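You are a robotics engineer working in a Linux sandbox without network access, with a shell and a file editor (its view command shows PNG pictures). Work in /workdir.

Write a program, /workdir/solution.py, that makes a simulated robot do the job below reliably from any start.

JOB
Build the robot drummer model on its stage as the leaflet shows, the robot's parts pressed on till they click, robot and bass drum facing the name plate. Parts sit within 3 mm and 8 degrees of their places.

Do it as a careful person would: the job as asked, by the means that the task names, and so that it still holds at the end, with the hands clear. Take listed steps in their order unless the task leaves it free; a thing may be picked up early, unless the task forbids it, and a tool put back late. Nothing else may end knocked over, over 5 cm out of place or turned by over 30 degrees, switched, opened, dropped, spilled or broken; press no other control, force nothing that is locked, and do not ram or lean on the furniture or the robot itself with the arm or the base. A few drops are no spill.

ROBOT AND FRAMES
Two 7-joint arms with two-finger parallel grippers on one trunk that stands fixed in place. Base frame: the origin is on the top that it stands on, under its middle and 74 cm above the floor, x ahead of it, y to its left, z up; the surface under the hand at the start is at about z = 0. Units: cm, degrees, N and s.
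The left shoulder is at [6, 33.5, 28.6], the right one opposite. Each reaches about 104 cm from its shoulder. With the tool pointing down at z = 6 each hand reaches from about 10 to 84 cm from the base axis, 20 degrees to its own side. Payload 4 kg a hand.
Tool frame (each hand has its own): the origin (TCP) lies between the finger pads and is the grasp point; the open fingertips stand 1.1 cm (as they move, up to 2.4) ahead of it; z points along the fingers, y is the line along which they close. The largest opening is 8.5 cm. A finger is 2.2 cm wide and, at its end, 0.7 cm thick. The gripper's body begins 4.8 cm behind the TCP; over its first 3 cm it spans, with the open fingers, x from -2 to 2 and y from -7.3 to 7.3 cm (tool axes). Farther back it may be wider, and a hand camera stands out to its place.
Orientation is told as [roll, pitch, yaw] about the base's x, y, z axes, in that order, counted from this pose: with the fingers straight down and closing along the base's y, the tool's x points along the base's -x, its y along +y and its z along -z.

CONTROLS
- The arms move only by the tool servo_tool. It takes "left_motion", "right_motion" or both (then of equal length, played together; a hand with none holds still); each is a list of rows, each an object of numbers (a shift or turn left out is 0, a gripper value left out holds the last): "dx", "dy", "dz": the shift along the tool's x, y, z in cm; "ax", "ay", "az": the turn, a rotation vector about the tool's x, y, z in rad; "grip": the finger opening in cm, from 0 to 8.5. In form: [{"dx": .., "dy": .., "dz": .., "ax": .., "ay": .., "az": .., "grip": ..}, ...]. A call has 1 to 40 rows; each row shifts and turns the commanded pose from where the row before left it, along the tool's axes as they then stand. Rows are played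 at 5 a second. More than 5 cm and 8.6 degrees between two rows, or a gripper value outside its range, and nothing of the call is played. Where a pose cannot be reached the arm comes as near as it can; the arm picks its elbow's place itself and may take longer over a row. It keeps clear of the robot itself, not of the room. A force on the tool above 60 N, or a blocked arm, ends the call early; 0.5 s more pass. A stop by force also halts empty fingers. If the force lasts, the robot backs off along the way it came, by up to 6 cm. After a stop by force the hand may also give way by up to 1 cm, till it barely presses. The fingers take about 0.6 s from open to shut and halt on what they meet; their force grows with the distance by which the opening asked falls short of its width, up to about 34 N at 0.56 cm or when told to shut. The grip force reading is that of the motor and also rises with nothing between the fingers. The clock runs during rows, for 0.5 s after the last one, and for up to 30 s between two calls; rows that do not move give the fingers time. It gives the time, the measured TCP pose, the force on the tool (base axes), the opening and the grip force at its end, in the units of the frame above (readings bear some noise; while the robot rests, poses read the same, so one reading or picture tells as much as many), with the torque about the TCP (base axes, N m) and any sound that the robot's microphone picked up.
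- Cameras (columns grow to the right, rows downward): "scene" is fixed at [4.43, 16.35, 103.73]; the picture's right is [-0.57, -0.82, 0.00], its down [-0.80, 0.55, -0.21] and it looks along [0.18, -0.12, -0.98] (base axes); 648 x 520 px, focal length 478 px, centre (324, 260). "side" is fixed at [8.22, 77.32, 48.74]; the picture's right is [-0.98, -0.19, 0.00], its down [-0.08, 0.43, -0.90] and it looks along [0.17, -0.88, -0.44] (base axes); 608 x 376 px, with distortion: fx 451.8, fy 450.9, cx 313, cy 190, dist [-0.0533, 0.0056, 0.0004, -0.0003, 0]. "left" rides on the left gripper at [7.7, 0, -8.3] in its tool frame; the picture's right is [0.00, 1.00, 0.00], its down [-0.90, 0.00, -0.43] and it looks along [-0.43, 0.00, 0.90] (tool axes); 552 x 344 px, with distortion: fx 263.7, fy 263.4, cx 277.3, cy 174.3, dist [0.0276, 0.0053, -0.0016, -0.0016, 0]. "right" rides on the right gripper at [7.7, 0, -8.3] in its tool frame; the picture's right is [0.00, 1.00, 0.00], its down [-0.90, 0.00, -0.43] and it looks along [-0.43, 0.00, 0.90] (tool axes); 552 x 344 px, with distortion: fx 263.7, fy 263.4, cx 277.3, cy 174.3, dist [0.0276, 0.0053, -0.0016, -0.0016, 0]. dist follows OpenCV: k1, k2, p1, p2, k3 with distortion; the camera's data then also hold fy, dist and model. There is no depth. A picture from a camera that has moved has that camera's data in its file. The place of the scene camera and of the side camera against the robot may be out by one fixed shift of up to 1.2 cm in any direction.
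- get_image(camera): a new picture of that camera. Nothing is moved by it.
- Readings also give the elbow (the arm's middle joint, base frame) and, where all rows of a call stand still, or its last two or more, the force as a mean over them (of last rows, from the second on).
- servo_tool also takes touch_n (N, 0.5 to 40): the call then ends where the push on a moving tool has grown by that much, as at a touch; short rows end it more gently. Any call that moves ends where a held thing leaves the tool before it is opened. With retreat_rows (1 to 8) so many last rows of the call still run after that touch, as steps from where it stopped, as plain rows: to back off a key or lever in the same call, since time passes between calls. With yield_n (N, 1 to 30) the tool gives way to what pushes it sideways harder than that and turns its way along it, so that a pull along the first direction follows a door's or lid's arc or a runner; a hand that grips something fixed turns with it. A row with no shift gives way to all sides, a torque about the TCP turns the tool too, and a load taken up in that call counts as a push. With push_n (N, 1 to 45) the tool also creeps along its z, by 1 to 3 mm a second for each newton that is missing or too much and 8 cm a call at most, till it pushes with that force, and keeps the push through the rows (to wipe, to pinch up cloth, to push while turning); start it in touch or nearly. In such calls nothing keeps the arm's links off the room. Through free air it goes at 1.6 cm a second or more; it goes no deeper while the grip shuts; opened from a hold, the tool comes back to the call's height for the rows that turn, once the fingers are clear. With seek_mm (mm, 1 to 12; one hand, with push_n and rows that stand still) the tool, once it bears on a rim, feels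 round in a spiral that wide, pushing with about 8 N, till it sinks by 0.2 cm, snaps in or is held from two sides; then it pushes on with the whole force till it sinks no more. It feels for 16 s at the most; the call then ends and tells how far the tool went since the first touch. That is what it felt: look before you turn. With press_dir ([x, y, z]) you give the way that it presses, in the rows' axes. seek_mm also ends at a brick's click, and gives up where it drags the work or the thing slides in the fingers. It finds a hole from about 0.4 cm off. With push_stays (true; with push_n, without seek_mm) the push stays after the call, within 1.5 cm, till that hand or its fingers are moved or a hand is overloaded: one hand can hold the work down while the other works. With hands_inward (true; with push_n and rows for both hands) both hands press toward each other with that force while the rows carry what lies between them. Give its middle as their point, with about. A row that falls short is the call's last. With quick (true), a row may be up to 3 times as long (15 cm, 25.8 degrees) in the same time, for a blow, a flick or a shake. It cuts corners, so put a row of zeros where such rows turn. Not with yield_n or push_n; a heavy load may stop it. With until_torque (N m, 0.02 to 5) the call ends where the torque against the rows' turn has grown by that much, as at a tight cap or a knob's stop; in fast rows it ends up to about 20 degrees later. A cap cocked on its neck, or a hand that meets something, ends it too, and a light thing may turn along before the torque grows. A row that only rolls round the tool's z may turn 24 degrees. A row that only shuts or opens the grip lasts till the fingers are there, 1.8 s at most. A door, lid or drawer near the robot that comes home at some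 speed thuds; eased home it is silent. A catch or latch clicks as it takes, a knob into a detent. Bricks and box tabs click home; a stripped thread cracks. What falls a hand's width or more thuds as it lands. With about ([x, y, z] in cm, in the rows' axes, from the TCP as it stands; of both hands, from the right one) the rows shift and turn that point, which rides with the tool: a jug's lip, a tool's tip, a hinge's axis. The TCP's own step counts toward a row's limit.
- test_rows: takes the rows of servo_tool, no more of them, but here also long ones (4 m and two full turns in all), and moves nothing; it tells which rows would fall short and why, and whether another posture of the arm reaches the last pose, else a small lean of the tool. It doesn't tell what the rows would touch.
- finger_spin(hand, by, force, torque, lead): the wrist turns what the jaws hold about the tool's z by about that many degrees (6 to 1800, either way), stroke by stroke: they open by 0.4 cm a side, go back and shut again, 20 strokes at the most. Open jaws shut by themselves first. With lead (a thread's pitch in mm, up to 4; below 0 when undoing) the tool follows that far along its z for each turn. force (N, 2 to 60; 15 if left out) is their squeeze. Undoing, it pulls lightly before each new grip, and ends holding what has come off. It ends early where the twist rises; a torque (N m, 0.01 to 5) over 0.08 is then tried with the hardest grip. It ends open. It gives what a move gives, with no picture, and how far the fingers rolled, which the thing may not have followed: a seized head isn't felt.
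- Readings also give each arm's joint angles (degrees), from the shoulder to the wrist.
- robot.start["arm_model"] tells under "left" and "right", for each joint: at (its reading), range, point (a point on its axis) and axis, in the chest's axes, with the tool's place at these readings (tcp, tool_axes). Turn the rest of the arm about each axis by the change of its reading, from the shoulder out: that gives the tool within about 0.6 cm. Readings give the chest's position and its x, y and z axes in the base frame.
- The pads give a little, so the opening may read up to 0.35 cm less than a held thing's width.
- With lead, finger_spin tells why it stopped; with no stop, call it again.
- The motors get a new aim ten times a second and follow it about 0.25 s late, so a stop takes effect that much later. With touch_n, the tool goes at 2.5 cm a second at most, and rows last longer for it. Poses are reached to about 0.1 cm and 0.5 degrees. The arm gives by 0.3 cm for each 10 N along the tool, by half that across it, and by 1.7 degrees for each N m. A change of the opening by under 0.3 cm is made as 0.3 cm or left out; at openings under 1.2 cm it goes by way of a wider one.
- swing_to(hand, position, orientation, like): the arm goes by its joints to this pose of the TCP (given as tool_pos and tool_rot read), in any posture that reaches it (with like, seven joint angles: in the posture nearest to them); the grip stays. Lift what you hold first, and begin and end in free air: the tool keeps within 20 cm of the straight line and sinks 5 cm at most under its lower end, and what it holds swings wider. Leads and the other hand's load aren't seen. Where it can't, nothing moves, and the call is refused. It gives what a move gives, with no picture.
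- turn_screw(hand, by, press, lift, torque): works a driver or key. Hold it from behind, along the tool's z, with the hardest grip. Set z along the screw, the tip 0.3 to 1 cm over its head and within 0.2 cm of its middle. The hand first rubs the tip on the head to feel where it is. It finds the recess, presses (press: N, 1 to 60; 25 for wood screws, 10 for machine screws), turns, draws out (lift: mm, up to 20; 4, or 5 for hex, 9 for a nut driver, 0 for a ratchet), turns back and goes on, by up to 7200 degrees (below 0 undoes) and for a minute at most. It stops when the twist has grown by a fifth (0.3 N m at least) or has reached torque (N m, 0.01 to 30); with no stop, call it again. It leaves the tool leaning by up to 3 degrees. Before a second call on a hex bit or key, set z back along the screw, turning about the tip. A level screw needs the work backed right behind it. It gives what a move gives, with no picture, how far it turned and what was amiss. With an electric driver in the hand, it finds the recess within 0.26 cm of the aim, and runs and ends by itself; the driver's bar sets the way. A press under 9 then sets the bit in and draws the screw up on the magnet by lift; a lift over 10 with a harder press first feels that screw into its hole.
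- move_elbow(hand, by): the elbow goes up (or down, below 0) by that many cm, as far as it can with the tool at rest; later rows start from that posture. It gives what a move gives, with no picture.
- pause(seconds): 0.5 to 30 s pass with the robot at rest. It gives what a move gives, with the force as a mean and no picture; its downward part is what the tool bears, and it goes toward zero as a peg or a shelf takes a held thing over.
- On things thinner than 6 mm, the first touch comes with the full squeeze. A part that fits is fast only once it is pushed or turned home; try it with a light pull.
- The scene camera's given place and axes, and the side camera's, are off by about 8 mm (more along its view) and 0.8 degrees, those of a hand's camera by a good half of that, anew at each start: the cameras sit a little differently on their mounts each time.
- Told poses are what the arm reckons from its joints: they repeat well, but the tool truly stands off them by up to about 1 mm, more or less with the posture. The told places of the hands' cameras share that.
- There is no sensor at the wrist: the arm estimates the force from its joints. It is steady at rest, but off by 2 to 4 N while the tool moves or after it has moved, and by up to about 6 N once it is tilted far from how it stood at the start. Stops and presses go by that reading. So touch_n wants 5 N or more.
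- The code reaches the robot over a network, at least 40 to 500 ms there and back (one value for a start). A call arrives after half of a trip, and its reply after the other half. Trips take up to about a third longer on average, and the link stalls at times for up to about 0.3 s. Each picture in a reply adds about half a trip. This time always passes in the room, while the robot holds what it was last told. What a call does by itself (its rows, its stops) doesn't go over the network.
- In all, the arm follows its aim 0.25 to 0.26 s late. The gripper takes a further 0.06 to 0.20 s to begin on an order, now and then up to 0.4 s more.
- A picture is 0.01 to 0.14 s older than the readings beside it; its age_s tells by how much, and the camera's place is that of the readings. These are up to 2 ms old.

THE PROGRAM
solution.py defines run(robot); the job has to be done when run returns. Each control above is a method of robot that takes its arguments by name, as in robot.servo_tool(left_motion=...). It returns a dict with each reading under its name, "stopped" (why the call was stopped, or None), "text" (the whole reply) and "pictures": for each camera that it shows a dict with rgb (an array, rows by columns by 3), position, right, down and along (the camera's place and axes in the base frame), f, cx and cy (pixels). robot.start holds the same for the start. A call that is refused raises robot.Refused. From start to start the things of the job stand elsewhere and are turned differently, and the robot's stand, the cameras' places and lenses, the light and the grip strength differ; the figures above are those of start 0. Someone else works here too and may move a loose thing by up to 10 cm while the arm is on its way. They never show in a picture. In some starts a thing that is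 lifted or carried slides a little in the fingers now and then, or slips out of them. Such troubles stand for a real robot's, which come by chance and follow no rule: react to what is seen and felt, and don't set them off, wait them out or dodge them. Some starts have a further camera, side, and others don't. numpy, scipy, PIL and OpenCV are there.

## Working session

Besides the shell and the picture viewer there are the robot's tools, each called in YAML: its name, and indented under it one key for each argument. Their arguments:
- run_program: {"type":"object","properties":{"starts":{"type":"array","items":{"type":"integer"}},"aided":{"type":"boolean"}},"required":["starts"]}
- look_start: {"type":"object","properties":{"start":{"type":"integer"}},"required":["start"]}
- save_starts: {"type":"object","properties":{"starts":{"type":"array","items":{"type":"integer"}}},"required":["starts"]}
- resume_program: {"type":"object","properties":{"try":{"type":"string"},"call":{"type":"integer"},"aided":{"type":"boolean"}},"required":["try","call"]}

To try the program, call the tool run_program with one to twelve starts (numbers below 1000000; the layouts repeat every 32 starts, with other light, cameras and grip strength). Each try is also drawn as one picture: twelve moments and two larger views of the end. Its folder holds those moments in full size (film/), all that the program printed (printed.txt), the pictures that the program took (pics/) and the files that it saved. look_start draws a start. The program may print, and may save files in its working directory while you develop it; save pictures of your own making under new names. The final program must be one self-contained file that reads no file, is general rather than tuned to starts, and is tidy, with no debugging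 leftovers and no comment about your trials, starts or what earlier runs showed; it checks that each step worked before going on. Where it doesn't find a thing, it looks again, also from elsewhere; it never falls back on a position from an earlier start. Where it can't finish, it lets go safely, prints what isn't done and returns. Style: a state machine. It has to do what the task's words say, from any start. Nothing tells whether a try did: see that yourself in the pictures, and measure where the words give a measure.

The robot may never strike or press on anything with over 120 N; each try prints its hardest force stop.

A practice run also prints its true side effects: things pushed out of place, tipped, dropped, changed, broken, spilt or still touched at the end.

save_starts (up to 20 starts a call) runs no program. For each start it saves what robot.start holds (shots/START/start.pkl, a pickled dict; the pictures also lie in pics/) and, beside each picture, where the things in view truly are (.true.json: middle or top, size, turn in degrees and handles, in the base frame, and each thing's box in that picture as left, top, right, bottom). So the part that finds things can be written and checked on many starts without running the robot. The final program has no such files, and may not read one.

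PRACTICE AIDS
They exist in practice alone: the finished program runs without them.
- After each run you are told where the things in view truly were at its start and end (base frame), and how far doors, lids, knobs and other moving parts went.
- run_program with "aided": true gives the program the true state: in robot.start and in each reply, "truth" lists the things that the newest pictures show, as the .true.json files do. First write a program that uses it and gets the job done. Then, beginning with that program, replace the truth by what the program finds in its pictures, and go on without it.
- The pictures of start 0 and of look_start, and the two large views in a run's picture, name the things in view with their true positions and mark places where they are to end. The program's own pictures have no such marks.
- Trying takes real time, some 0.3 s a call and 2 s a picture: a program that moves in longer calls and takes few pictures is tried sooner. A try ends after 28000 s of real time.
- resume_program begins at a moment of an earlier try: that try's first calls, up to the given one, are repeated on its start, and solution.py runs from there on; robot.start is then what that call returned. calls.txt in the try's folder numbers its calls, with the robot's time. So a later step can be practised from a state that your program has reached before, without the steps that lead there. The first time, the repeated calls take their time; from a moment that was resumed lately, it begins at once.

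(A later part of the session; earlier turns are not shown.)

View /workdir/runs/022_start21/film.png

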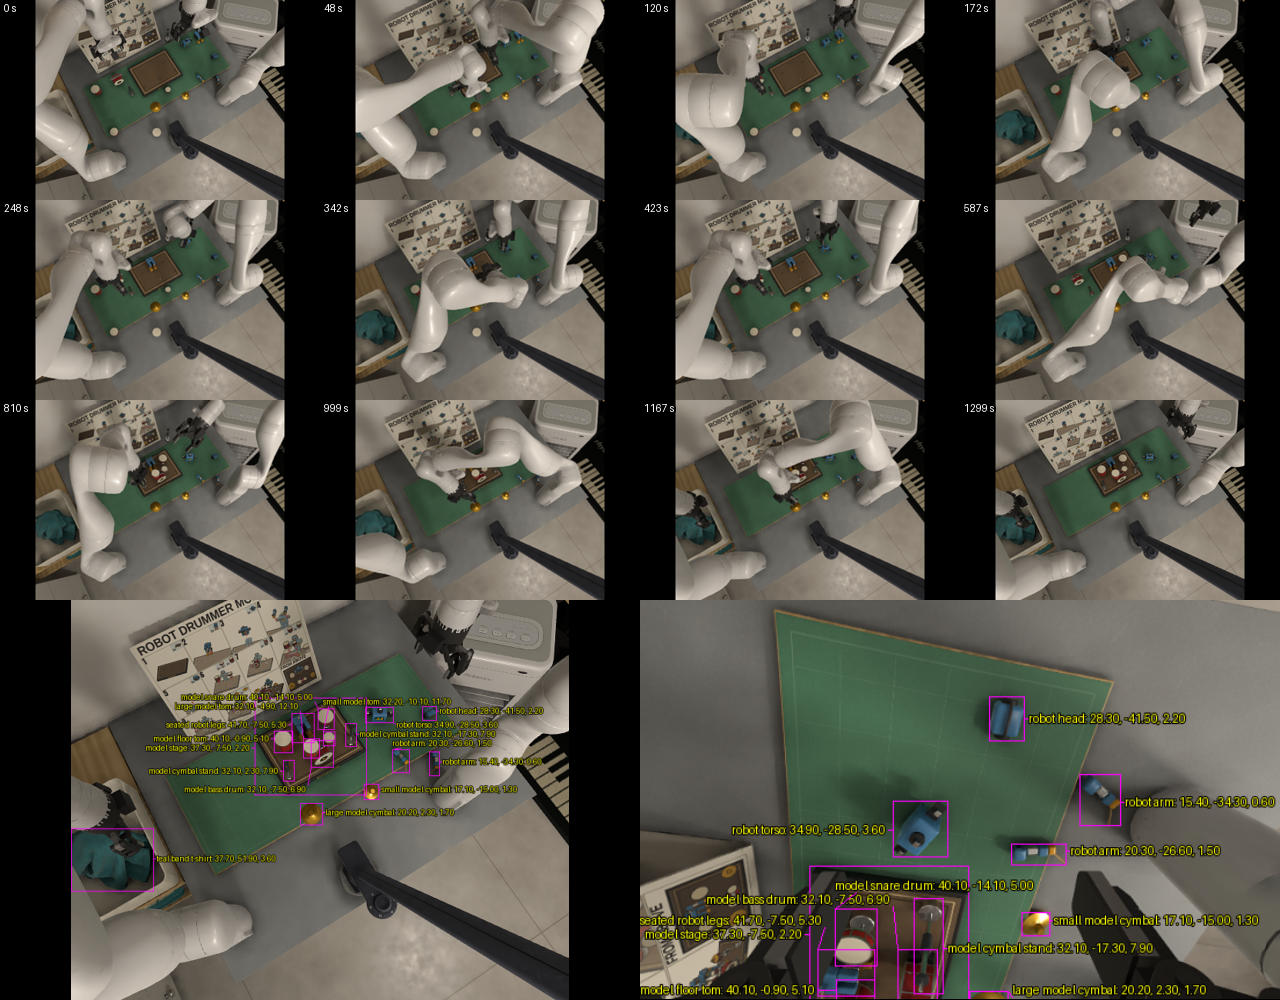

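```bash
cd /workdir && wc -l dev/src/*.py && cat dev/src/10_base.py && cat dev/src/40_motion.py
```

```text
   263 dev/src/10_base.py
    35 dev/src/20_models.py
    91 dev/src/21_parts.py
   141 dev/src/22_kit.py
   184 dev/src/30_vision.py
   132 dev/src/35_search.py
   407 dev/src/40_motion.py
   277 dev/src/50_scene.py
   108 dev/src/60_plans.py
   272 dev/src/70_builder.py
  1910 total
"""Builds the robot drummer model on its stage.

The hand cameras find the parts by fitting solid models of them to the pictures. A state machine takes
the parts in the leaflet's order: it picks each up, passes it to the other hand if it lies awkwardly,
lines it up over its peg, seats it and checks the result. Units are cm, N and s; poses are 4 x 4 matrices.
"""
import contextlib
import enum
import functools
import itertools

import cv2
import numpy as np
from scipy import ndimage
from scipy.spatial import ConvexHull
from scipy.spatial.transform import Rotation

# ---------------------------------------------------------------------------------------------- poses

EYE = np.eye(4)
X, Y, Z = np.eye(3)
inverse = np.linalg.inv


class Setback(Exception):
    """A step did not come off as planned."""


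def length(vectors):
    return np.linalg.norm(vectors, axis=-1)


def unit(vectors):
    return np.asarray(vectors, float) / np.maximum(length(vectors), 1e-9)[..., None]


def pose(position=(0, 0, 0), rotation=np.eye(3)):
    """A pose, or a stack of poses, from positions and rotation matrices."""
    result = np.zeros(np.broadcast_shapes(np.shape(position)[:-1], np.shape(rotation)[:-2]) + (4, 4))
    result[..., :3, :3], result[..., :3, 3], result[..., 3, 3] = rotation, position, 1
    return result


def shift(x=0, y=0, z=0):
    return pose((x, y, z))


def spin(vectors):
    """Rotation matrices for rotation vectors in radians."""
    return Rotation.from_rotvec(np.reshape(vectors, (-1, 3))).as_matrix().reshape(np.shape(vectors) + (3,))


def turn(axis, degrees):
    return pose(rotation=spin(np.multiply.outer(np.radians(degrees), axis)))


def from_motion(motion):
    """The pose for a shift and a rotation vector, six numbers in all."""
    return pose(motion[..., :3], spin(motion[..., 3:]))


def to_motion(frame):
    return np.concatenate([frame[..., :3, 3], Rotation.from_matrix(frame[..., :3, :3]).as_rotvec()], -1)


def axes(z, x_hint):
    """The rotation with this z axis whose x axis is nearest to the hint."""
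    z = unit(z)
    y = unit(np.cross(z, x_hint))
    return np.stack(np.broadcast_arrays(np.cross(y, z), y, z), -1)


def carry(frames, points):
    """The points (n x 3) as moved by a pose or by each pose of a stack."""
    return points @ np.swapaxes(frames[..., :3, :3], -1, -2) + frames[..., None, :3, 3]


def angle(a, b):
    """Degrees between unit vectors."""
    return np.degrees(np.arccos(np.clip(np.sum(a * b, -1), -1, 1)))


def all_round(count):
    """Evenly spread directions."""
    z = (2 * np.arange(count) + 1) / count - 1
    azimuth = np.arange(count) * np.pi * (3 - 5 ** 0.5)
    return np.c_[np.sqrt(1 - z * z) * np.cos(azimuth), np.sqrt(1 - z * z) * np.sin(azimuth), z]


# --------------------------------------------------------------------------------------------- solids

GREEN, BROWN, BLUE, RED, YELLOW, CREAM, GREY, DARK, STEEL, SHINE, PANEL = range(11)
PIXEL = 1 / 264  # about the angle that a hand camera's pixel spans
SIGHT_LINES = all_round(200)
CUBE_TURNS = pose(rotation=Rotation.create_group('O').as_matrix())


class Piece:
    """A convex solid of one colour: the hull of its points, and a coarser hull for distances and rays."""

    def __init__(self, colour, points, corners=None):
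        self.colour = colour
        self.points = np.asarray(points, float)
        self.corners = self.points if corners is None else np.asarray(corners, float)
        normals = unit(np.unique(ConvexHull(self.corners).equations[:, :3].round(4) + 0.0, axis=0))
        self.planes = np.c_[normals, -(self.points @ normals.T).max(0)]
        self.face_axes = axes(-normals, (0.6, 0.64, 0.48))


def block(colour, x, y, z, rounding=0.0, place=EYE):
    """A box between the given bounds."""
    corners = np.array(list(itertools.product(x, y, z)), float)
    points = corners
    if rounding:
        bulge = unit([c for c in itertools.product(range(4), repeat=3) if sum(c) == 3]) - 1
        points = (corners[:, None] + np.sign(corners - corners.mean(0))[:, None] * rounding * bulge).reshape(-1, 3)
    return Piece(colour, carry(place, points), carry(place, corners))


def rod(colour, start, end, radius, end_radius=None):
    """A cylinder or a cone between two points."""
    a = np.arange(36) * np.pi / 18
    ring = np.c_[np.cos(a), np.sin(a)] @ axes(np.subtract(end, start), (0.6, 0.64, 0.48))[:, :2].T
    points = np.vstack([start + radius * ring, end + (end_radius or radius) * ring])
    return Piece(colour, points, points[::3])


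def disc(colour, radius, z, top_radius=None, at=(0, 0)):
    """An upright cylinder or cone between two heights."""
    return rod(colour, (*at, z[0]), (*at, z[1]), radius, top_radius)


def mirrored(*pieces, flip=(-1, 1, 1)):
    return [*pieces, *(Piece(p.colour, p.points * flip, p.corners * flip) for p in pieces)]


class Shape:
    """A union of pieces."""

    def __init__(self, *pieces):
        self.pieces = pieces
        self.colours = np.array([p.colour for p in pieces])
        self.planes = np.vstack([p.planes for p in pieces]).astype(np.float32)
        bounds = np.cumsum([0] + [len(p.planes) for p in pieces])
        self.spans = [slice(a, b) for a, b in zip(bounds, bounds[1:])]
        self.corners = np.vstack([p.corners for p in pieces])
        self.centre = (self.corners.min(0) + self.corners.max(0)) / 2
        self.radius = length(self.corners - self.centre).max()

    def distances(self, points):
        """The least distance from each piece to each point (pieces x points), below zero inside."""
        heights = self.planes[:, :3] @ np.float32(points).reshape(-1, 3).T
        heights += self.planes[:, 3:]
        return np.array([heights[span].max(0) for span in self.spans])

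    def distance(self, points):
        flat = points.reshape(-1, 3)
        chunks = [self.distances(flat[i:i + 4000]).min(0) for i in range(0, max(len(flat), 1), 4000)]
        return np.concatenate(chunks).reshape(points.shape[:-1])

    def hits(self, origins, rays, margin=0.0):
        """How far along each ray each piece, grown by the margin, begins (pieces x rays); inf for a miss."""
        heights = self.planes[:, :3] @ np.float32(origins).reshape(-1, 3).T + self.planes[:, 3:] - margin
        slopes = self.planes[:, :3] @ np.float32(rays).T + 1e-9
        reach = -heights / slopes
        ins, outs = np.where(slopes < 0, reach, -np.inf), np.where(slopes < 0, np.inf, reach)
        enter = np.array([ins[span].max(0) for span in self.spans])
        leave = np.array([outs[span].min(0) for span in self.spans])
        return np.where((enter < leave) & (enter > 0), enter, np.inf)

    def contour(self, eye):
        """Points on the edges that an eye sees: places, outward normals, their pieces and the colours beside them."""
        points, tangents, owners = [np.zeros((0, 3))], [np.zeros((0, 3))], [np.zeros(0, int)]
        for index, piece in enumerate(self.pieces):
            heights = piece.planes @ np.r_[eye, 1]
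            if heights.max() < 0.5:
                continue
            local = (piece.points - eye) @ piece.face_axes[heights.argmax()]
            ring = piece.points[cv2.convexHull(np.float32(local[:, :2] / local[:, 2:]), returnPoints=False)[:, 0]]
            sides = np.roll(ring, -1, 0) - ring
            sight = ring + sides / 2 - eye
            spans = length(np.cross(sides, sight)) / length(sight) ** 2 / PIXEL
            ends = np.cumsum(spans)
            marks = np.arange(1.3, ends[-1], max(2.5, ends[-1] / 240))
            side = np.searchsorted(ends, marks)
            points.append(ring[side] + sides[side] * (1 - (ends[side] - marks) / spans[side])[:, None])
            tangents.append(sides[side])
            owners.append(np.full(len(side), index))
        points, tangents, owners = (np.concatenate(values) for values in (points, tangents, owners))
        reach, rays = length(points - eye), unit(points - eye)
        normals = unit(np.cross(tangents, rays))
        front, beside = (self.hits(eye, rays + pixels * PIXEL * normals) for pixels in (0, 1.5))
        front[owners, np.arange(len(owners))] = beside[owners, np.arange(len(owners))] = np.inf
        outside = np.where(np.isfinite(beside.min(0)), self.colours[beside.argmin(0)], -1)
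        keep = (front.min(0) > reach - 0.06) & (self.colours[owners] != outside)
        return points[keep], normals[keep], owners[keep], outside[keep]

    def sketches(self):
        """For each of the lines of sight: short strokes along the contour, as pairs of points, and its length."""
        strokes, lengths = [], []
        for line in SIGHT_LINES:
            points, normals = self.contour(self.centre + 25 * line)[:2]
            chosen = np.int32(np.arange(48) * 0.618034 % 1 * len(points))
            strokes.append(np.stack([points[chosen], points[chosen] + 0.2 * np.cross(normals[chosen], line)], 1))
            lengths.append(len(points) * 2.5 * PIXEL * 25)
        return np.float32(strokes), np.float32(lengths)

    def skin(self):
        """Points spread evenly over the outside: places, normals, piece numbers and the area of each."""
        hulls = [ConvexHull(p.points) for p in self.pieces]
        faces = np.vstack([h.points[h.simplices] for h in hulls])
        normals = np.vstack([h.equations[:, :3] for h in hulls])
        owners = np.repeat(np.arange(len(hulls)), [len(h.simplices) for h in hulls])
        areas = np.cumsum(length(np.cross(faces[:, 1] - faces[:, 0], faces[:, 2] - faces[:, 0])) / 2)
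        count = 3000
        chosen = np.searchsorted(areas, (np.arange(count) + 0.5) * areas[-1] / count)
        points = np.einsum('ij,ijk->ik', np.random.default_rng(0).dirichlet(np.ones(3), count), faces[chosen])
        lifted = points + 0.06 * normals[chosen]
        outside = np.flatnonzero((self.distance(lifted) > 0) & (self.hits(lifted, -normals[chosen]).argmin(0) == owners[chosen]))
        kept, apart = [outside[0]], np.inf
        while len(kept) < 260:
            apart = np.minimum(apart, length(points[outside] - points[kept[-1]]))
            kept.append(outside[apart.argmax()])
        return points[kept], normals[chosen[kept]], owners[chosen[kept]], areas[-1] * len(outside) / count / len(kept)

    def exposure(self):
        """The area that each point of the skin shows to each of the lines of sight."""
        points, normals, _, area = self.skin
        return np.float32([area * np.maximum(normals @ line, 0) * (self.hits(points + 20 * line, -line[None]).min(0) > 19.9)
                           for line in SIGHT_LINES])

    def probes(self):
        """The points that stand for the shape in checks for collisions."""
        tips = [p.points[np.unique((p.points @ all_round(14).T).argmax(0))] for p in self.pieces]
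        tips = np.vstack(tips)
        return np.vstack([self.skin[0][:140], tips[self.distance(tips) > -0.05]]).astype(np.float32)

    def tips(self):
        """The outermost points."""
        points = np.vstack([p.points for p in self.pieces])
        return np.float32(points[np.unique((points @ all_round(70).T).argmax(0))])

    def gap(self, other, frames):
        """The room between this shape and another at each of its poses in this shape's frame."""
        gaps = self.distance(carry(frames, other.centre[None]))[:, 0] - other.radius
        near = gaps < 3
        if near.any():
            gaps[near] = self.distance(carry(np.float32(frames[near]), other.probes)).min(1)
        return gaps


def gap_between(shape, frames, other, other_frames):
    """The room between two shapes; the finer one is probed against the coarser one."""
    if shape.radius < other.radius:
        return other.gap(shape, inverse(other_frames) @ frames)
    return shape.gap(other, inverse(frames) @ other_frames)


# ----------------------------------------------------------------------------------------------- arms

TOOL_DOWN = np.diag([-1.0, 1.0, -1.0])
JOINT_SIGNS = {'left': (-1, 1, 1, 1, 1, 1, 1), 'right': (1, 1, -1, 1, -1, 1, -1)}
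JOINT_AXES = np.array([Z, Y, Z, Y, Z, Y, Z])
JOINT_LOW = np.array([-120, -45, -90, 25, -150, 14, -164])
JOINT_HIGH = np.array([120, 110, 90, 141, 150, 111, 164])
LINK_RADIUS = 4.8
WIDE, NARROW = 1.7, 0.85  # the room that paths leave: as a rule, and where they are taken slowly
BACK = shift(z=-5.5)  # from where the fingers close to where they wait
LIFT = shift(z=3.5)


def cheapest(costs, count):
    """The indices of the lowest few costs that are finite."""
    order = np.argsort(costs)[:count]
    return order[np.isfinite(costs[order])]


def directions(bearings):
    """Unit vectors for rows that begin with an azimuth and an elevation."""
    return (turn(Z, bearings[:, 0]) @ turn(Y, -bearings[:, 1]))[:, :3, 0]


def leading(flags):
    """How many of the flags are set before the first that is not."""
    return np.logical_and.accumulate(flags).sum()


def glide(start, end, step=3.5, sweep=0.14):
    """Poses along the straight line to the end, at most so many cm and radians apart."""
    motion = to_motion(inverse(start) @ end)
    rows = int(max(length(motion[:3]) / step, length(motion[3:]) / sweep)) + 1
    return start @ from_motion(np.arange(1, rows + 1)[:, None] / rows * motion)


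class Hand:
    """One arm: its geometry, its readings and its moves."""

    def __init__(self, cell, name):
        self.cell, self.name = cell, name
        model = cell.robot.start['arm_model'][name]
        points = np.array([*model['point'], model['tcp']]) + cell.robot.start['chest position']
        self.shoulder = np.array([*points[0, :2], points[1, 2]])
        self.upper_arm, self.forearm, self.wrist = length(points[[3, 5, 7]] - points[[1, 3, 5]])
        self.side = np.sign(self.shoulder[1])
        self.aim = self.tool
        self.camera = inverse(self.tool) @ camera_pose(cell.robot.start['pictures'][name])
        self.mount = EYE
        self.tint = np.zeros(2)
        self.load = None
        self.first_hold = EYE

    def read(self, key):
        return np.array(self.cell.reading[f'{self.name}_{key}'], float)

    @property
    def tool(self):
        return pose(self.read('tool_pos'), Rotation.from_euler('xyz', self.read('tool_rot'), True).as_matrix() @ TOOL_DOWN)

    @property
    def width(self):
        return float(self.read('width'))

    @property
    def hold(self):
        """The pose of the load in the tool's frame."""
        return inverse(self.tool) @ self.load.pose

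    @property
    def other(self):
        return next(hand for hand in self.cell.hands if hand is not self)

    def posture(self, tools):
< truncated lines 350-419 >
... zip(joints, joints[1:])))
        return Picture(self, data, [(gripper(self.width), self.tool), (gripper(other.width), other.tool), (arm, EYE)])

    def servo(self, path, grip=None, still=0, **options):
        """Plays the poses as rows and keeps track of the commanded pose. Returns why it stopped, if it did."""
        path = np.array([self.aim, *path])
        motions = to_motion(inverse(path[:-1]) @ path[1:]).tolist() if len(path) > 1 else []
        rows = [dict(zip(('dx', 'dy', 'dz', 'ax', 'ay', 'az'), motion)) for motion in motions]
        rows += [{} for _ in range(still)]
        if grip is not None:
            rows[0]['grip'] = float(np.clip(grip, 0, OPEN))
        stopped = self.cell.call('servo_tool', **{f'{self.name}_motion': rows}, **options)
        astray = to_motion(inverse(path[-1]) @ self.tool)
        lost_track = stopped or 'push_n' in options or length(astray[:3]) > 0.17 or length(astray[3:]) > 0.015
        self.aim = self.tool if lost_track else path[-1]
        return stopped

    def grip(self, width):
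        self.servo([], grip=width, still=1)

    def slide(self, end, step=1.5, **options):
        """A short, straight and slow move."""
        return self.servo(glide(self.aim, end, step, 0.07), **options)

    def push(self, force):
        """Presses straight down with this force for a second."""
        self.servo([], still=5, push_n=force, press_dir=(-self.tool[2, :3]).tolist())

    def raise_elbow(self):
        """Brings the elbow most of the way back up."""
        elbow, planned = self.read('elbow'), self.posture(self.aim[None])[1][0]
        if length(elbow - planned) > 6.5:
            self.cell.call('move_elbow', hand=self.name, by=float(planned[2] - elbow[2]) + 1)
            self.aim = self.tool

    def reset_posture(self):
        """Swings the arm into the very posture that the plans count on."""
        like = self.posture(self.aim[None])[0][0] * JOINT_SIGNS[self.name]
        orientation = Rotation.from_matrix(self.aim[:3, :3] @ TOOL_DOWN).as_euler('xyz', True)
        if np.abs(self.read('joint angles') - like).max() < 35 or self.aim[2, 3] > 15:
            with contextlib.suppress(self.cell.robot.Refused):
                self.cell.call('swing_to', hand=self.name, position=self.aim[:3, 3].tolist(),
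                               orientation=orientation.tolist(), like=like.tolist())
            self.aim = self.tool

    def steady_rows(self, path):
        """How many rows can be played before the elbow strays far from its planned way, or toward something."""
        elbows = np.array([self.elbows(path), self.posture(path)[1]])
        real, planned = np.min([shape.distance(carry(inverse(frame), elbows)) for shape, frame in self.cell.solids()], 0)
        return leading((length(elbows[0] - elbows[1]) < 13) & (real > np.minimum(planned - 1, 11.5)))

    def travel(self, path, grip=None):
        """Follows a planned path in legs, and mends the posture between them."""
        shortfalls = 0
        while len(path):
            for mend in (self.raise_elbow, self.reset_posture):
                if self.steady_rows(path[:3]) < len(path[:3]):
                    mend()
            path = np.concatenate([glide(self.aim, path[0]), path[1:]])
            leg, path = np.split(path, [max(self.steady_rows(path[:36]), 2)])
            stopped = self.servo(leg, grip=grip, still=0 if len(path) else 2)
            if stopped and any(word in stopped for word in ('force', 'blocked', 'left the')):
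                raise Setback(f'the {self.name} arm was stopped: {stopped}')
            astray = length(to_motion(inverse(self.aim) @ leg) * (1, 1, 1, 20, 20, 20))
            if astray[-1] > 1.5:
                shortfalls += 1
                if shortfalls > 2:
                    raise Setback(f'the {self.name} arm fell short of its path')
                self.raise_elbow()
                path = np.concatenate([leg[min(astray.argmin() + 1, len(leg) - 1):], path])


class Cell:
    """The robot, what is known of the things around it, and paths that keep clear of them."""

    def __init__(self, robot):
        self.robot, self.reading = robot, robot.start
        self.hands = [Hand(self, 'left'), Hand(self, 'right')]
        self.things = []
        self.sounds = ''
        self.random = np.random.default_rng(0)

    @property
    def free_hands(self):
        return [hand for hand in self.hands if not hand.load]

    def call(self, control, **arguments):
        holds = {hand: hand.hold for hand in self.hands if hand.load}
        self.reading = getattr(self.robot, control)(**arguments)
        self.sounds += str(self.reading.get('heard') or '')
        for hand, hold in holds.items():
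            hand.load.pose = hand.tool @ hold
        return self.reading['stopped']

    def pictures(self, hand):
        """A picture from each hand, this one's last."""
        return [hand.other.picture(), hand.picture()]

    def solids(self, skip=()):
        return [(thing.shape, thing.pose) for thing in self.things if thing.pose is not None and thing not in skip]

    def clearance(self, hand, tools, width, load=None, skip=()):
        """The least room between a hand with its arm and the things, at each tool pose. load is a shape and its hold."""
        room = np.full(len(tools), -np.inf)
        alive = np.flatnonzero(hand.leeway(tools) > -4)
        room[alive] = np.inf
        for thing in self.things:
            alive = alive[room[alive] > -0.5]
            if thing.pose is None or thing in skip or not len(alive):
                continue
            gaps = [gap_between(gripper(width), tools[alive], thing.shape, thing.pose)]
            if load:
                gaps.append(gap_between(load[0], tools[alive] @ load[1], thing.shape, thing.pose))
            room[alive] = np.minimum(room[alive], np.min(gaps, 0) - thing.berth)
        alive = alive[room[alive] > -0.5]
        if len(alive):
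            links = hand.links(tools[alive])
            for thing in self.things:
                if thing.pose is not None and thing not in skip:
                    gaps = thing.shape.distance(carry(inverse(thing.pose), links)).min(1) - LINK_RADIUS - thing.berth
                    room[alive] = np.minimum(room[alive], gaps)
        return room

    @staticmethod
    def elbow_room(hand, tools, width, other_tool):
        """The least room between the two arms at each tool pose of one of them."""
        links, other_links = hand.links(tools), hand.other.links(other_tool[None])[0]
        mine, theirs = gripper(width), gripper(hand.other.width)
        return np.min([length(links[:, :, None] - other_links).min((1, 2)) - 2 * LINK_RADIUS - 2,
                       mine.distance(carry(inverse(tools), other_links)).min(1) - LINK_RADIUS - 1,
                       theirs.distance(carry(inverse(other_tool), links)).min(1) - LINK_RADIUS - 1,
                       theirs.gap(mine, inverse(other_tool) @ tools)], 0)

    def room(self, hand, tools, width, mind_other=True):
        """The least room around a hand, its arm and its load at each tool pose."""
        gaps = self.clearance(hand, tools, width, hand.load and (hand.load.shape, hand.hold), [hand.load])
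        return np.minimum(gaps, self.elbow_room(hand, tools, width, hand.other.aim)) if mind_other else gaps

    def path(self, hand, end, width, mind_other=True):
        """Poses that lead the hand to the end without touching anything, or None."""
        def clear_rows(start, stop, margin):
            rows = hand.rows(start, stop, margin / WIDE)
            tools = hand.chain(rows)[-1]
            offsets = to_motion((inverse(ends)[:, None] @ tools).reshape(-1, 4, 4)).reshape(2, -1, 6)
            away = np.maximum(length(offsets * (1, 1, 1, 15, 15, 15)) - 4, 0)
            wanted = np.minimum((rooms[:, None] + 0.1 * away).min(0), margin) - 0.15
            count = leading((self.room(hand, tools, width, mind_other) > wanted) & (tools[:, 2, 3] > ends[:, 2, 3].min() - 3))
            return rows[:count], count == len(rows)

        ends = np.array([hand.aim, end])
        rooms = self.room(hand, ends, width, mind_other)
        if rooms[1] < 0:
            return None
        route = self.plain_route(hand, ends, clear_rows)
        route = self.winding_route(hand, ends, clear_rows) if route is None else route
        return None if route is None else np.concatenate([hand.chain(route)[-1, :-1], ends[1:]])

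    @staticmethod
    def plain_route(hand, ends, clear_rows):
        """Joint angles that go up, across and down again, or None."""
        is_near = length(ends[1, :3, 3] - ends[0, :3, 3]) < 10
        for height in (0, 8, 12, 16, 20, 24)[0 if is_near else 1 if hand.load else 3:]:
            raised = pose(np.maximum(height - ends[:, 2:3, 3], 0) * Z) @ ends
            stops, legs = hand.posture(np.array([ends[0], *raised, ends[1]]))[0], []
            for start, stop in zip(stops, stops[1:]):
                rows, is_through = clear_rows(start, stop, WIDE)
                if not is_through:
                    break
                legs += [rows] if np.abs(stop - start).max() > 0.01 else []
            else:
                return np.concatenate(legs or [stops[-1:]])
        return None

    def winding_route(self, hand, ends, clear_rows):
        """Joint angles that are found by growing routes from both ends in random steps till two meet, or None."""
        trees = [[joints[None]] for joints in hand.posture(ends)[0]]
        for attempt in range(240):
            mine, theirs = trees[attempt % 2], trees[1 - attempt % 2]
            route = mine[self.random.integers(len(mine))]
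            tool = hand.chain(route[-1])[-1]
            tool = pose(self.random.normal((0, 0, 3), 7)) @ tool @ pose(rotation=spin(self.random.normal(0, 0.25, 3)))
            rows, _ = clear_rows(route[-1], np.clip(hand.posture(tool[None])[0][0], JOINT_LOW, JOINT_HIGH), NARROW)
            if len(rows) > 2:
                route = np.concatenate([route, rows])
                other = min(theirs, key=lambda branch: length((branch[-1] - route[-1]) * (3, 3, 0, 3, 2, 2, 1)))
                rows, is_through = clear_rows(route[-1], other[-1], NARROW)
                if is_through:
                    return self.shortened(np.concatenate([route, rows, other[-2::-1]])[::1 - attempt % 2 * 2], clear_rows)
                mine += [route, np.concatenate([route, rows[:-2]])]
        return None

    def shortened(self, route, clear_rows):
        for _ in range(20):
            first, last = np.sort(self.random.integers(len(route), size=2))
            rows, is_through = clear_rows(route[first], route[last], WIDE)
            if is_through and len(rows) < last - first:
                route = np.concatenate([route[:first + 1], rows, route[last + 1:]])
        return route

    def park(self, hand, cost):
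        """Takes a hand to the parking place that is nearest and has the least cost. Returns whether it could."""
        places = np.array(list(itertools.product((24, 32, 40), hand.side * np.array([14, 26, 38, 50, 62]), [24])))
        parks = (pose(places, TOOL_DOWN)[:, None] @ turn(Z, np.array([10, 90, 170, 260]))).reshape(-1, 4, 4)
        parks = parks[(self.clearance(hand, parks, OPEN) > 2) & (hand.leeway(parks) > 3)]
        for index in np.argsort(hand.effort(parks) + [cost(park) for park in parks])[:6]:
            path = self.path(hand, parks[index], hand.width)
            if path is not None:
                hand.travel(path)
                return True
        return False

    def make_way(self, hand, tools):
        """Gets the other hand clear of this hand at all these tool poses. Returns whether it could."""
        if self.elbow_room(hand, tools, OPEN, hand.other.aim).min() < WIDE:
            self.park(hand.other, lambda park: -5 * min(self.elbow_room(hand, tools[::-2], OPEN, park).min(), 5))
        return self.elbow_room(hand, tools, OPEN, hand.other.aim).min() >= WIDE

    def try_to_go(self, hand, end, width=None):
        """Takes a hand through free air, getting the other out of the way if it has to. Returns whether there was a way."""
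        widest = hand.width if width is None else max(width, hand.width)
        path = self.path(hand, end, widest, mind_other=bool(hand.other.load))
        if path is not None and not hand.other.load and not self.make_way(hand, path):
            path = self.path(hand, end, widest)
        if path is not None:
            hand.travel(path, width)
        return path is not None

    def withdraw(self, hand):
        """Backs a hand away from whatever it is close to."""
        hand.aim = hand.tool
        if self.room(hand, hand.aim[None], hand.width)[0] < 1.5:
            ways = np.array([hand.aim @ shift(z=-5), shift(z=4) @ hand.aim][::-1 if hand.load else 1])
            hand.slide(ways[int(np.diff(self.room(hand, ways, hand.width))[0] > 2)], step=1)

    def aim_camera(self, hands, target, bearings, costs):
        """Has a hand's camera see the target from a cheap bearing: azimuth, elevation, distance. Returns the hand."""
        lines = directions(bearings)
        rolls, glances = np.array(list(itertools.product(range(0, 360, 45), (0, -22, 22)))).T
        cameras = pose(target + bearings[:, 2:] * lines, axes(-lines, np.cross(lines, Z)))
        cameras = (cameras[:, None] @ turn(Z, rolls) @ turn(Y, glances)).reshape(-1, 4, 4)
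        costs, choices = np.add.outer(costs, np.abs(glances) / 20).ravel(), []
        for hand in hands:
            tools = cameras @ inverse(hand.camera)
            cost = costs + 0.5 * hand.effort(tools) + (angle(tools[:, :3, 2], -Z) / 50) ** 2
            order = cheapest(np.where(hand.leeway(tools) > 6, cost, np.inf), 4000)
            if hand.other.load:
                lowered = inverse(LIFT) @ hand.other.aim
                for stand in (hand.other.aim, lowered, lowered @ BACK):
                    order = order[self.elbow_room(hand, tools[order], OPEN, stand) > 2.5]
            order = order[:600][self.clearance(hand, tools[order[:600]], OPEN) > 1.5]
            choices += [(cost[index], hand, tools[index]) for index in order[:48:8]]
        for _, hand, tool in sorted(choices, key=lambda choice: choice[0]):
            if self.try_to_go(hand, tool, OPEN):
                return hand
        return None

    def look(self, hands, target, azimuth, elevation=45, distance=18, skip=()):
        """A picture of the target, from as near to the given bearing as one of the hands can get, or None."""
        changes = np.array(list(itertools.product((0, -20, 20, -45, 45), (0, 12, 25, 40), (0, 4, 9))))
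        changes = changes[changes[:, 1] + elevation < 90]
        bearings = changes + (azimuth, elevation, distance)
        hidden = blocked(target, target + bearings[:, 2:] * directions(bearings), self.solids(skip))
        hand = self.aim_camera(hands, target, bearings, np.abs(changes) @ (0.06, 0.1, 0.3) + 4 * hidden)
        return hand and hand.picture()
```

```bash
cd /workdir && sed -n 62,165p dev/src/40_motion.py
```

```text
    def width(self):
        return float(self.read('width'))

    @property
    def hold(self):
        """The pose of the load in the tool's frame."""
        return inverse(self.tool) @ self.load.pose

    @property
    def other(self):
        return next(hand for hand in self.cell.hands if hand is not self)

    def posture(self, tools):
        """Joint angles with the elbow up, and the elbow's place, for a stack of tool poses."""
        reach = tools[:, :3, 3] - self.wrist * tools[:, :3, 2] - self.shoulder
        span = length(reach)
        a, b = self.upper_arm, self.forearm
        heading = np.arctan2(reach[:, 1], reach[:, 0])
        lift = np.arccos(reach[:, 2] / span) - np.arccos(np.clip((a * a + span ** 2 - b * b) / (2 * a * span), -1, 1))
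        bend = np.arccos(np.clip((span ** 2 - a * a - b * b) / (2 * a * b), -1, 1))
        plane = spin(heading[:, None] * Z)
        m = np.swapaxes(plane @ spin((lift + bend)[:, None] * Y), 1, 2) @ tools[:, :3, :3] * (-1, -1, 1)
        joints = np.c_[heading, lift, 0 * lift, bend, np.arctan2(m[:, 1, 2], m[:, 0, 2]),
                       np.arccos(np.clip(m[:, 2, 2], -1, 1)), np.arctan2(m[:, 2, 1], -m[:, 2, 0])]
        return np.degrees(joints), self.shoulder + a * (plane @ spin(lift[:, None] * Y))[:, :, 2]

    def chain(self, joints):
        """The frames that follow each of the seven joints at these angles, and then the tool's."""
        frames = [pose(self.shoulder)]
        for axis, angles, reach in zip(JOINT_AXES, joints.T, (0, 0, self.upper_arm, 0, self.forearm, 0, self.wrist)):
            frames.append(frames[-1] @ turn(axis, angles) @ shift(z=reach))
        return np.array([*frames[1:], frames[-1] @ turn(Z, 180)])

    def rows(self, start, end, pace):
        """Joint angles, one row apart at this share of the full pace, from one posture to another."""
        tools = self.chain(np.linspace(start, end, 9))[-1]
        steps = to_motion(inverse(tools[:-1]) @ tools[1:])
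        count = int(8 * max(length(steps[:, :3]).max() / 3.4, length(steps[:, 3:]).max() / 0.135) / pace) + 1
        return np.linspace(start, end, count + 1)[1:]

    def elbows(self, path):
        """Where the elbow really goes along a path: the arm follows it with the least turning of its joints."""
        joints, elbows = self.read('joint angles') * JOINT_SIGNS[self.name], []
        for goal in np.repeat(path, 2, 0):
            frames = self.chain(joints)
            tool, lines = frames[7], np.einsum('ijk,ik->ij', frames[:7, :3, :3], JOINT_AXES)
            levers = np.c_[np.cross(lines, tool[:3, 3] - frames[:7, :3, 3]) @ tool[:3, :3], lines @ tool[:3, :3]]
            joints = joints + np.degrees(to_motion(inverse(tool) @ goal) @ np.linalg.pinv(levers))
            elbows.append(frames[3, :3, 3])
        return elbows[1::2]

    def leeway(self, tools):
        """Degrees that are left to the nearest joint limit; below zero where a pose is out of reach."""
        joints = self.posture(tools)[0]
        return np.minimum(joints - JOINT_LOW, JOINT_HIGH - joints).min(1)

    def effort(self, tools):
        """Roughly how many seconds it takes to get to each pose."""
        joints = self.posture(np.concatenate([self.aim[None], tools]))[0]
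        return np.abs(joints[1:] - joints[0]).max(1) / 40 + length(tools[:, :3, 3] - self.aim[:3, 3]) / 20

    def links(self, tools):
        """Centres of the balls that stand for the arm's links."""
        elbows = self.posture(tools)[1]
        wrists, flanges = (tools[:, :3, 3] - back * tools[:, :3, 2] for back in (self.wrist, 18))
        lines = (((self.shoulder + elbows) / 2, elbows, 5), (elbows, wrists, 7), (wrists, flanges, 3))
        return np.concatenate([np.linspace(a, b, count, axis=1) for a, b, count in lines], 1)

    def take(self, part):
        self.load = part
        self.first_hold = self.hold

    def model(self, frame):
        """The load as it is to be fitted from this pose on: it can slide and swing between the pads, but not across them."""
        guess = Guess(self.tool, (0.4, 0.1, 0.4), (1.2, 8, 1.2), start=frame @ inverse(self.first_hold))
        return self.load.shape, guess, self.first_hold

    def picture(self):
        data = self.cell.robot.get_image(camera=self.name)['pictures'][self.name]
        other = self.other
        wrist, flange = carry(other.tool, -np.outer((self.wrist, 15), Z))
        joints = (other.shoulder, other.read('elbow'), wrist, flange)
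        arm = Shape(*(rod(GREY, a, b, LINK_RADIUS) for a, b in zip(joints, joints[1:])))
        return Picture(self, data, [(gripper(self.width), self.tool), (gripper(other.width), other.tool), (arm, EYE)])

    def servo(self, path, grip=None, still=0, **options):
        """Plays the poses as rows and keeps track of the commanded pose. Returns why it stopped, if it did."""
        path = np.array([self.aim, *path])
        motions = to_motion(inverse(path[:-1]) @ path[1:]).tolist() if len(path) > 1 else []
        rows = [dict(zip(('dx', 'dy', 'dz', 'ax', 'ay', 'az'), motion)) for motion in motions]
        rows += [{} for _ in range(still)]
        if grip is not None:
            rows[0]['grip'] = float(np.clip(grip, 0, OPEN))
        stopped = self.cell.call('servo_tool', **{f'{self.name}_motion': rows}, **options)
        astray = to_motion(inverse(path[-1]) @ self.tool)
        lost_track = stopped or 'push_n' in options or length(astray[:3]) > 0.17 or length(astray[3:]) > 0.015
        self.aim = self.tool if lost_track else path[-1]
        return stopped

    def grip(self, width):
        self.servo([], grip=width, still=1)

    def slide(self, end, step=1.5, **options):
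        """A short, straight and slow move."""
```

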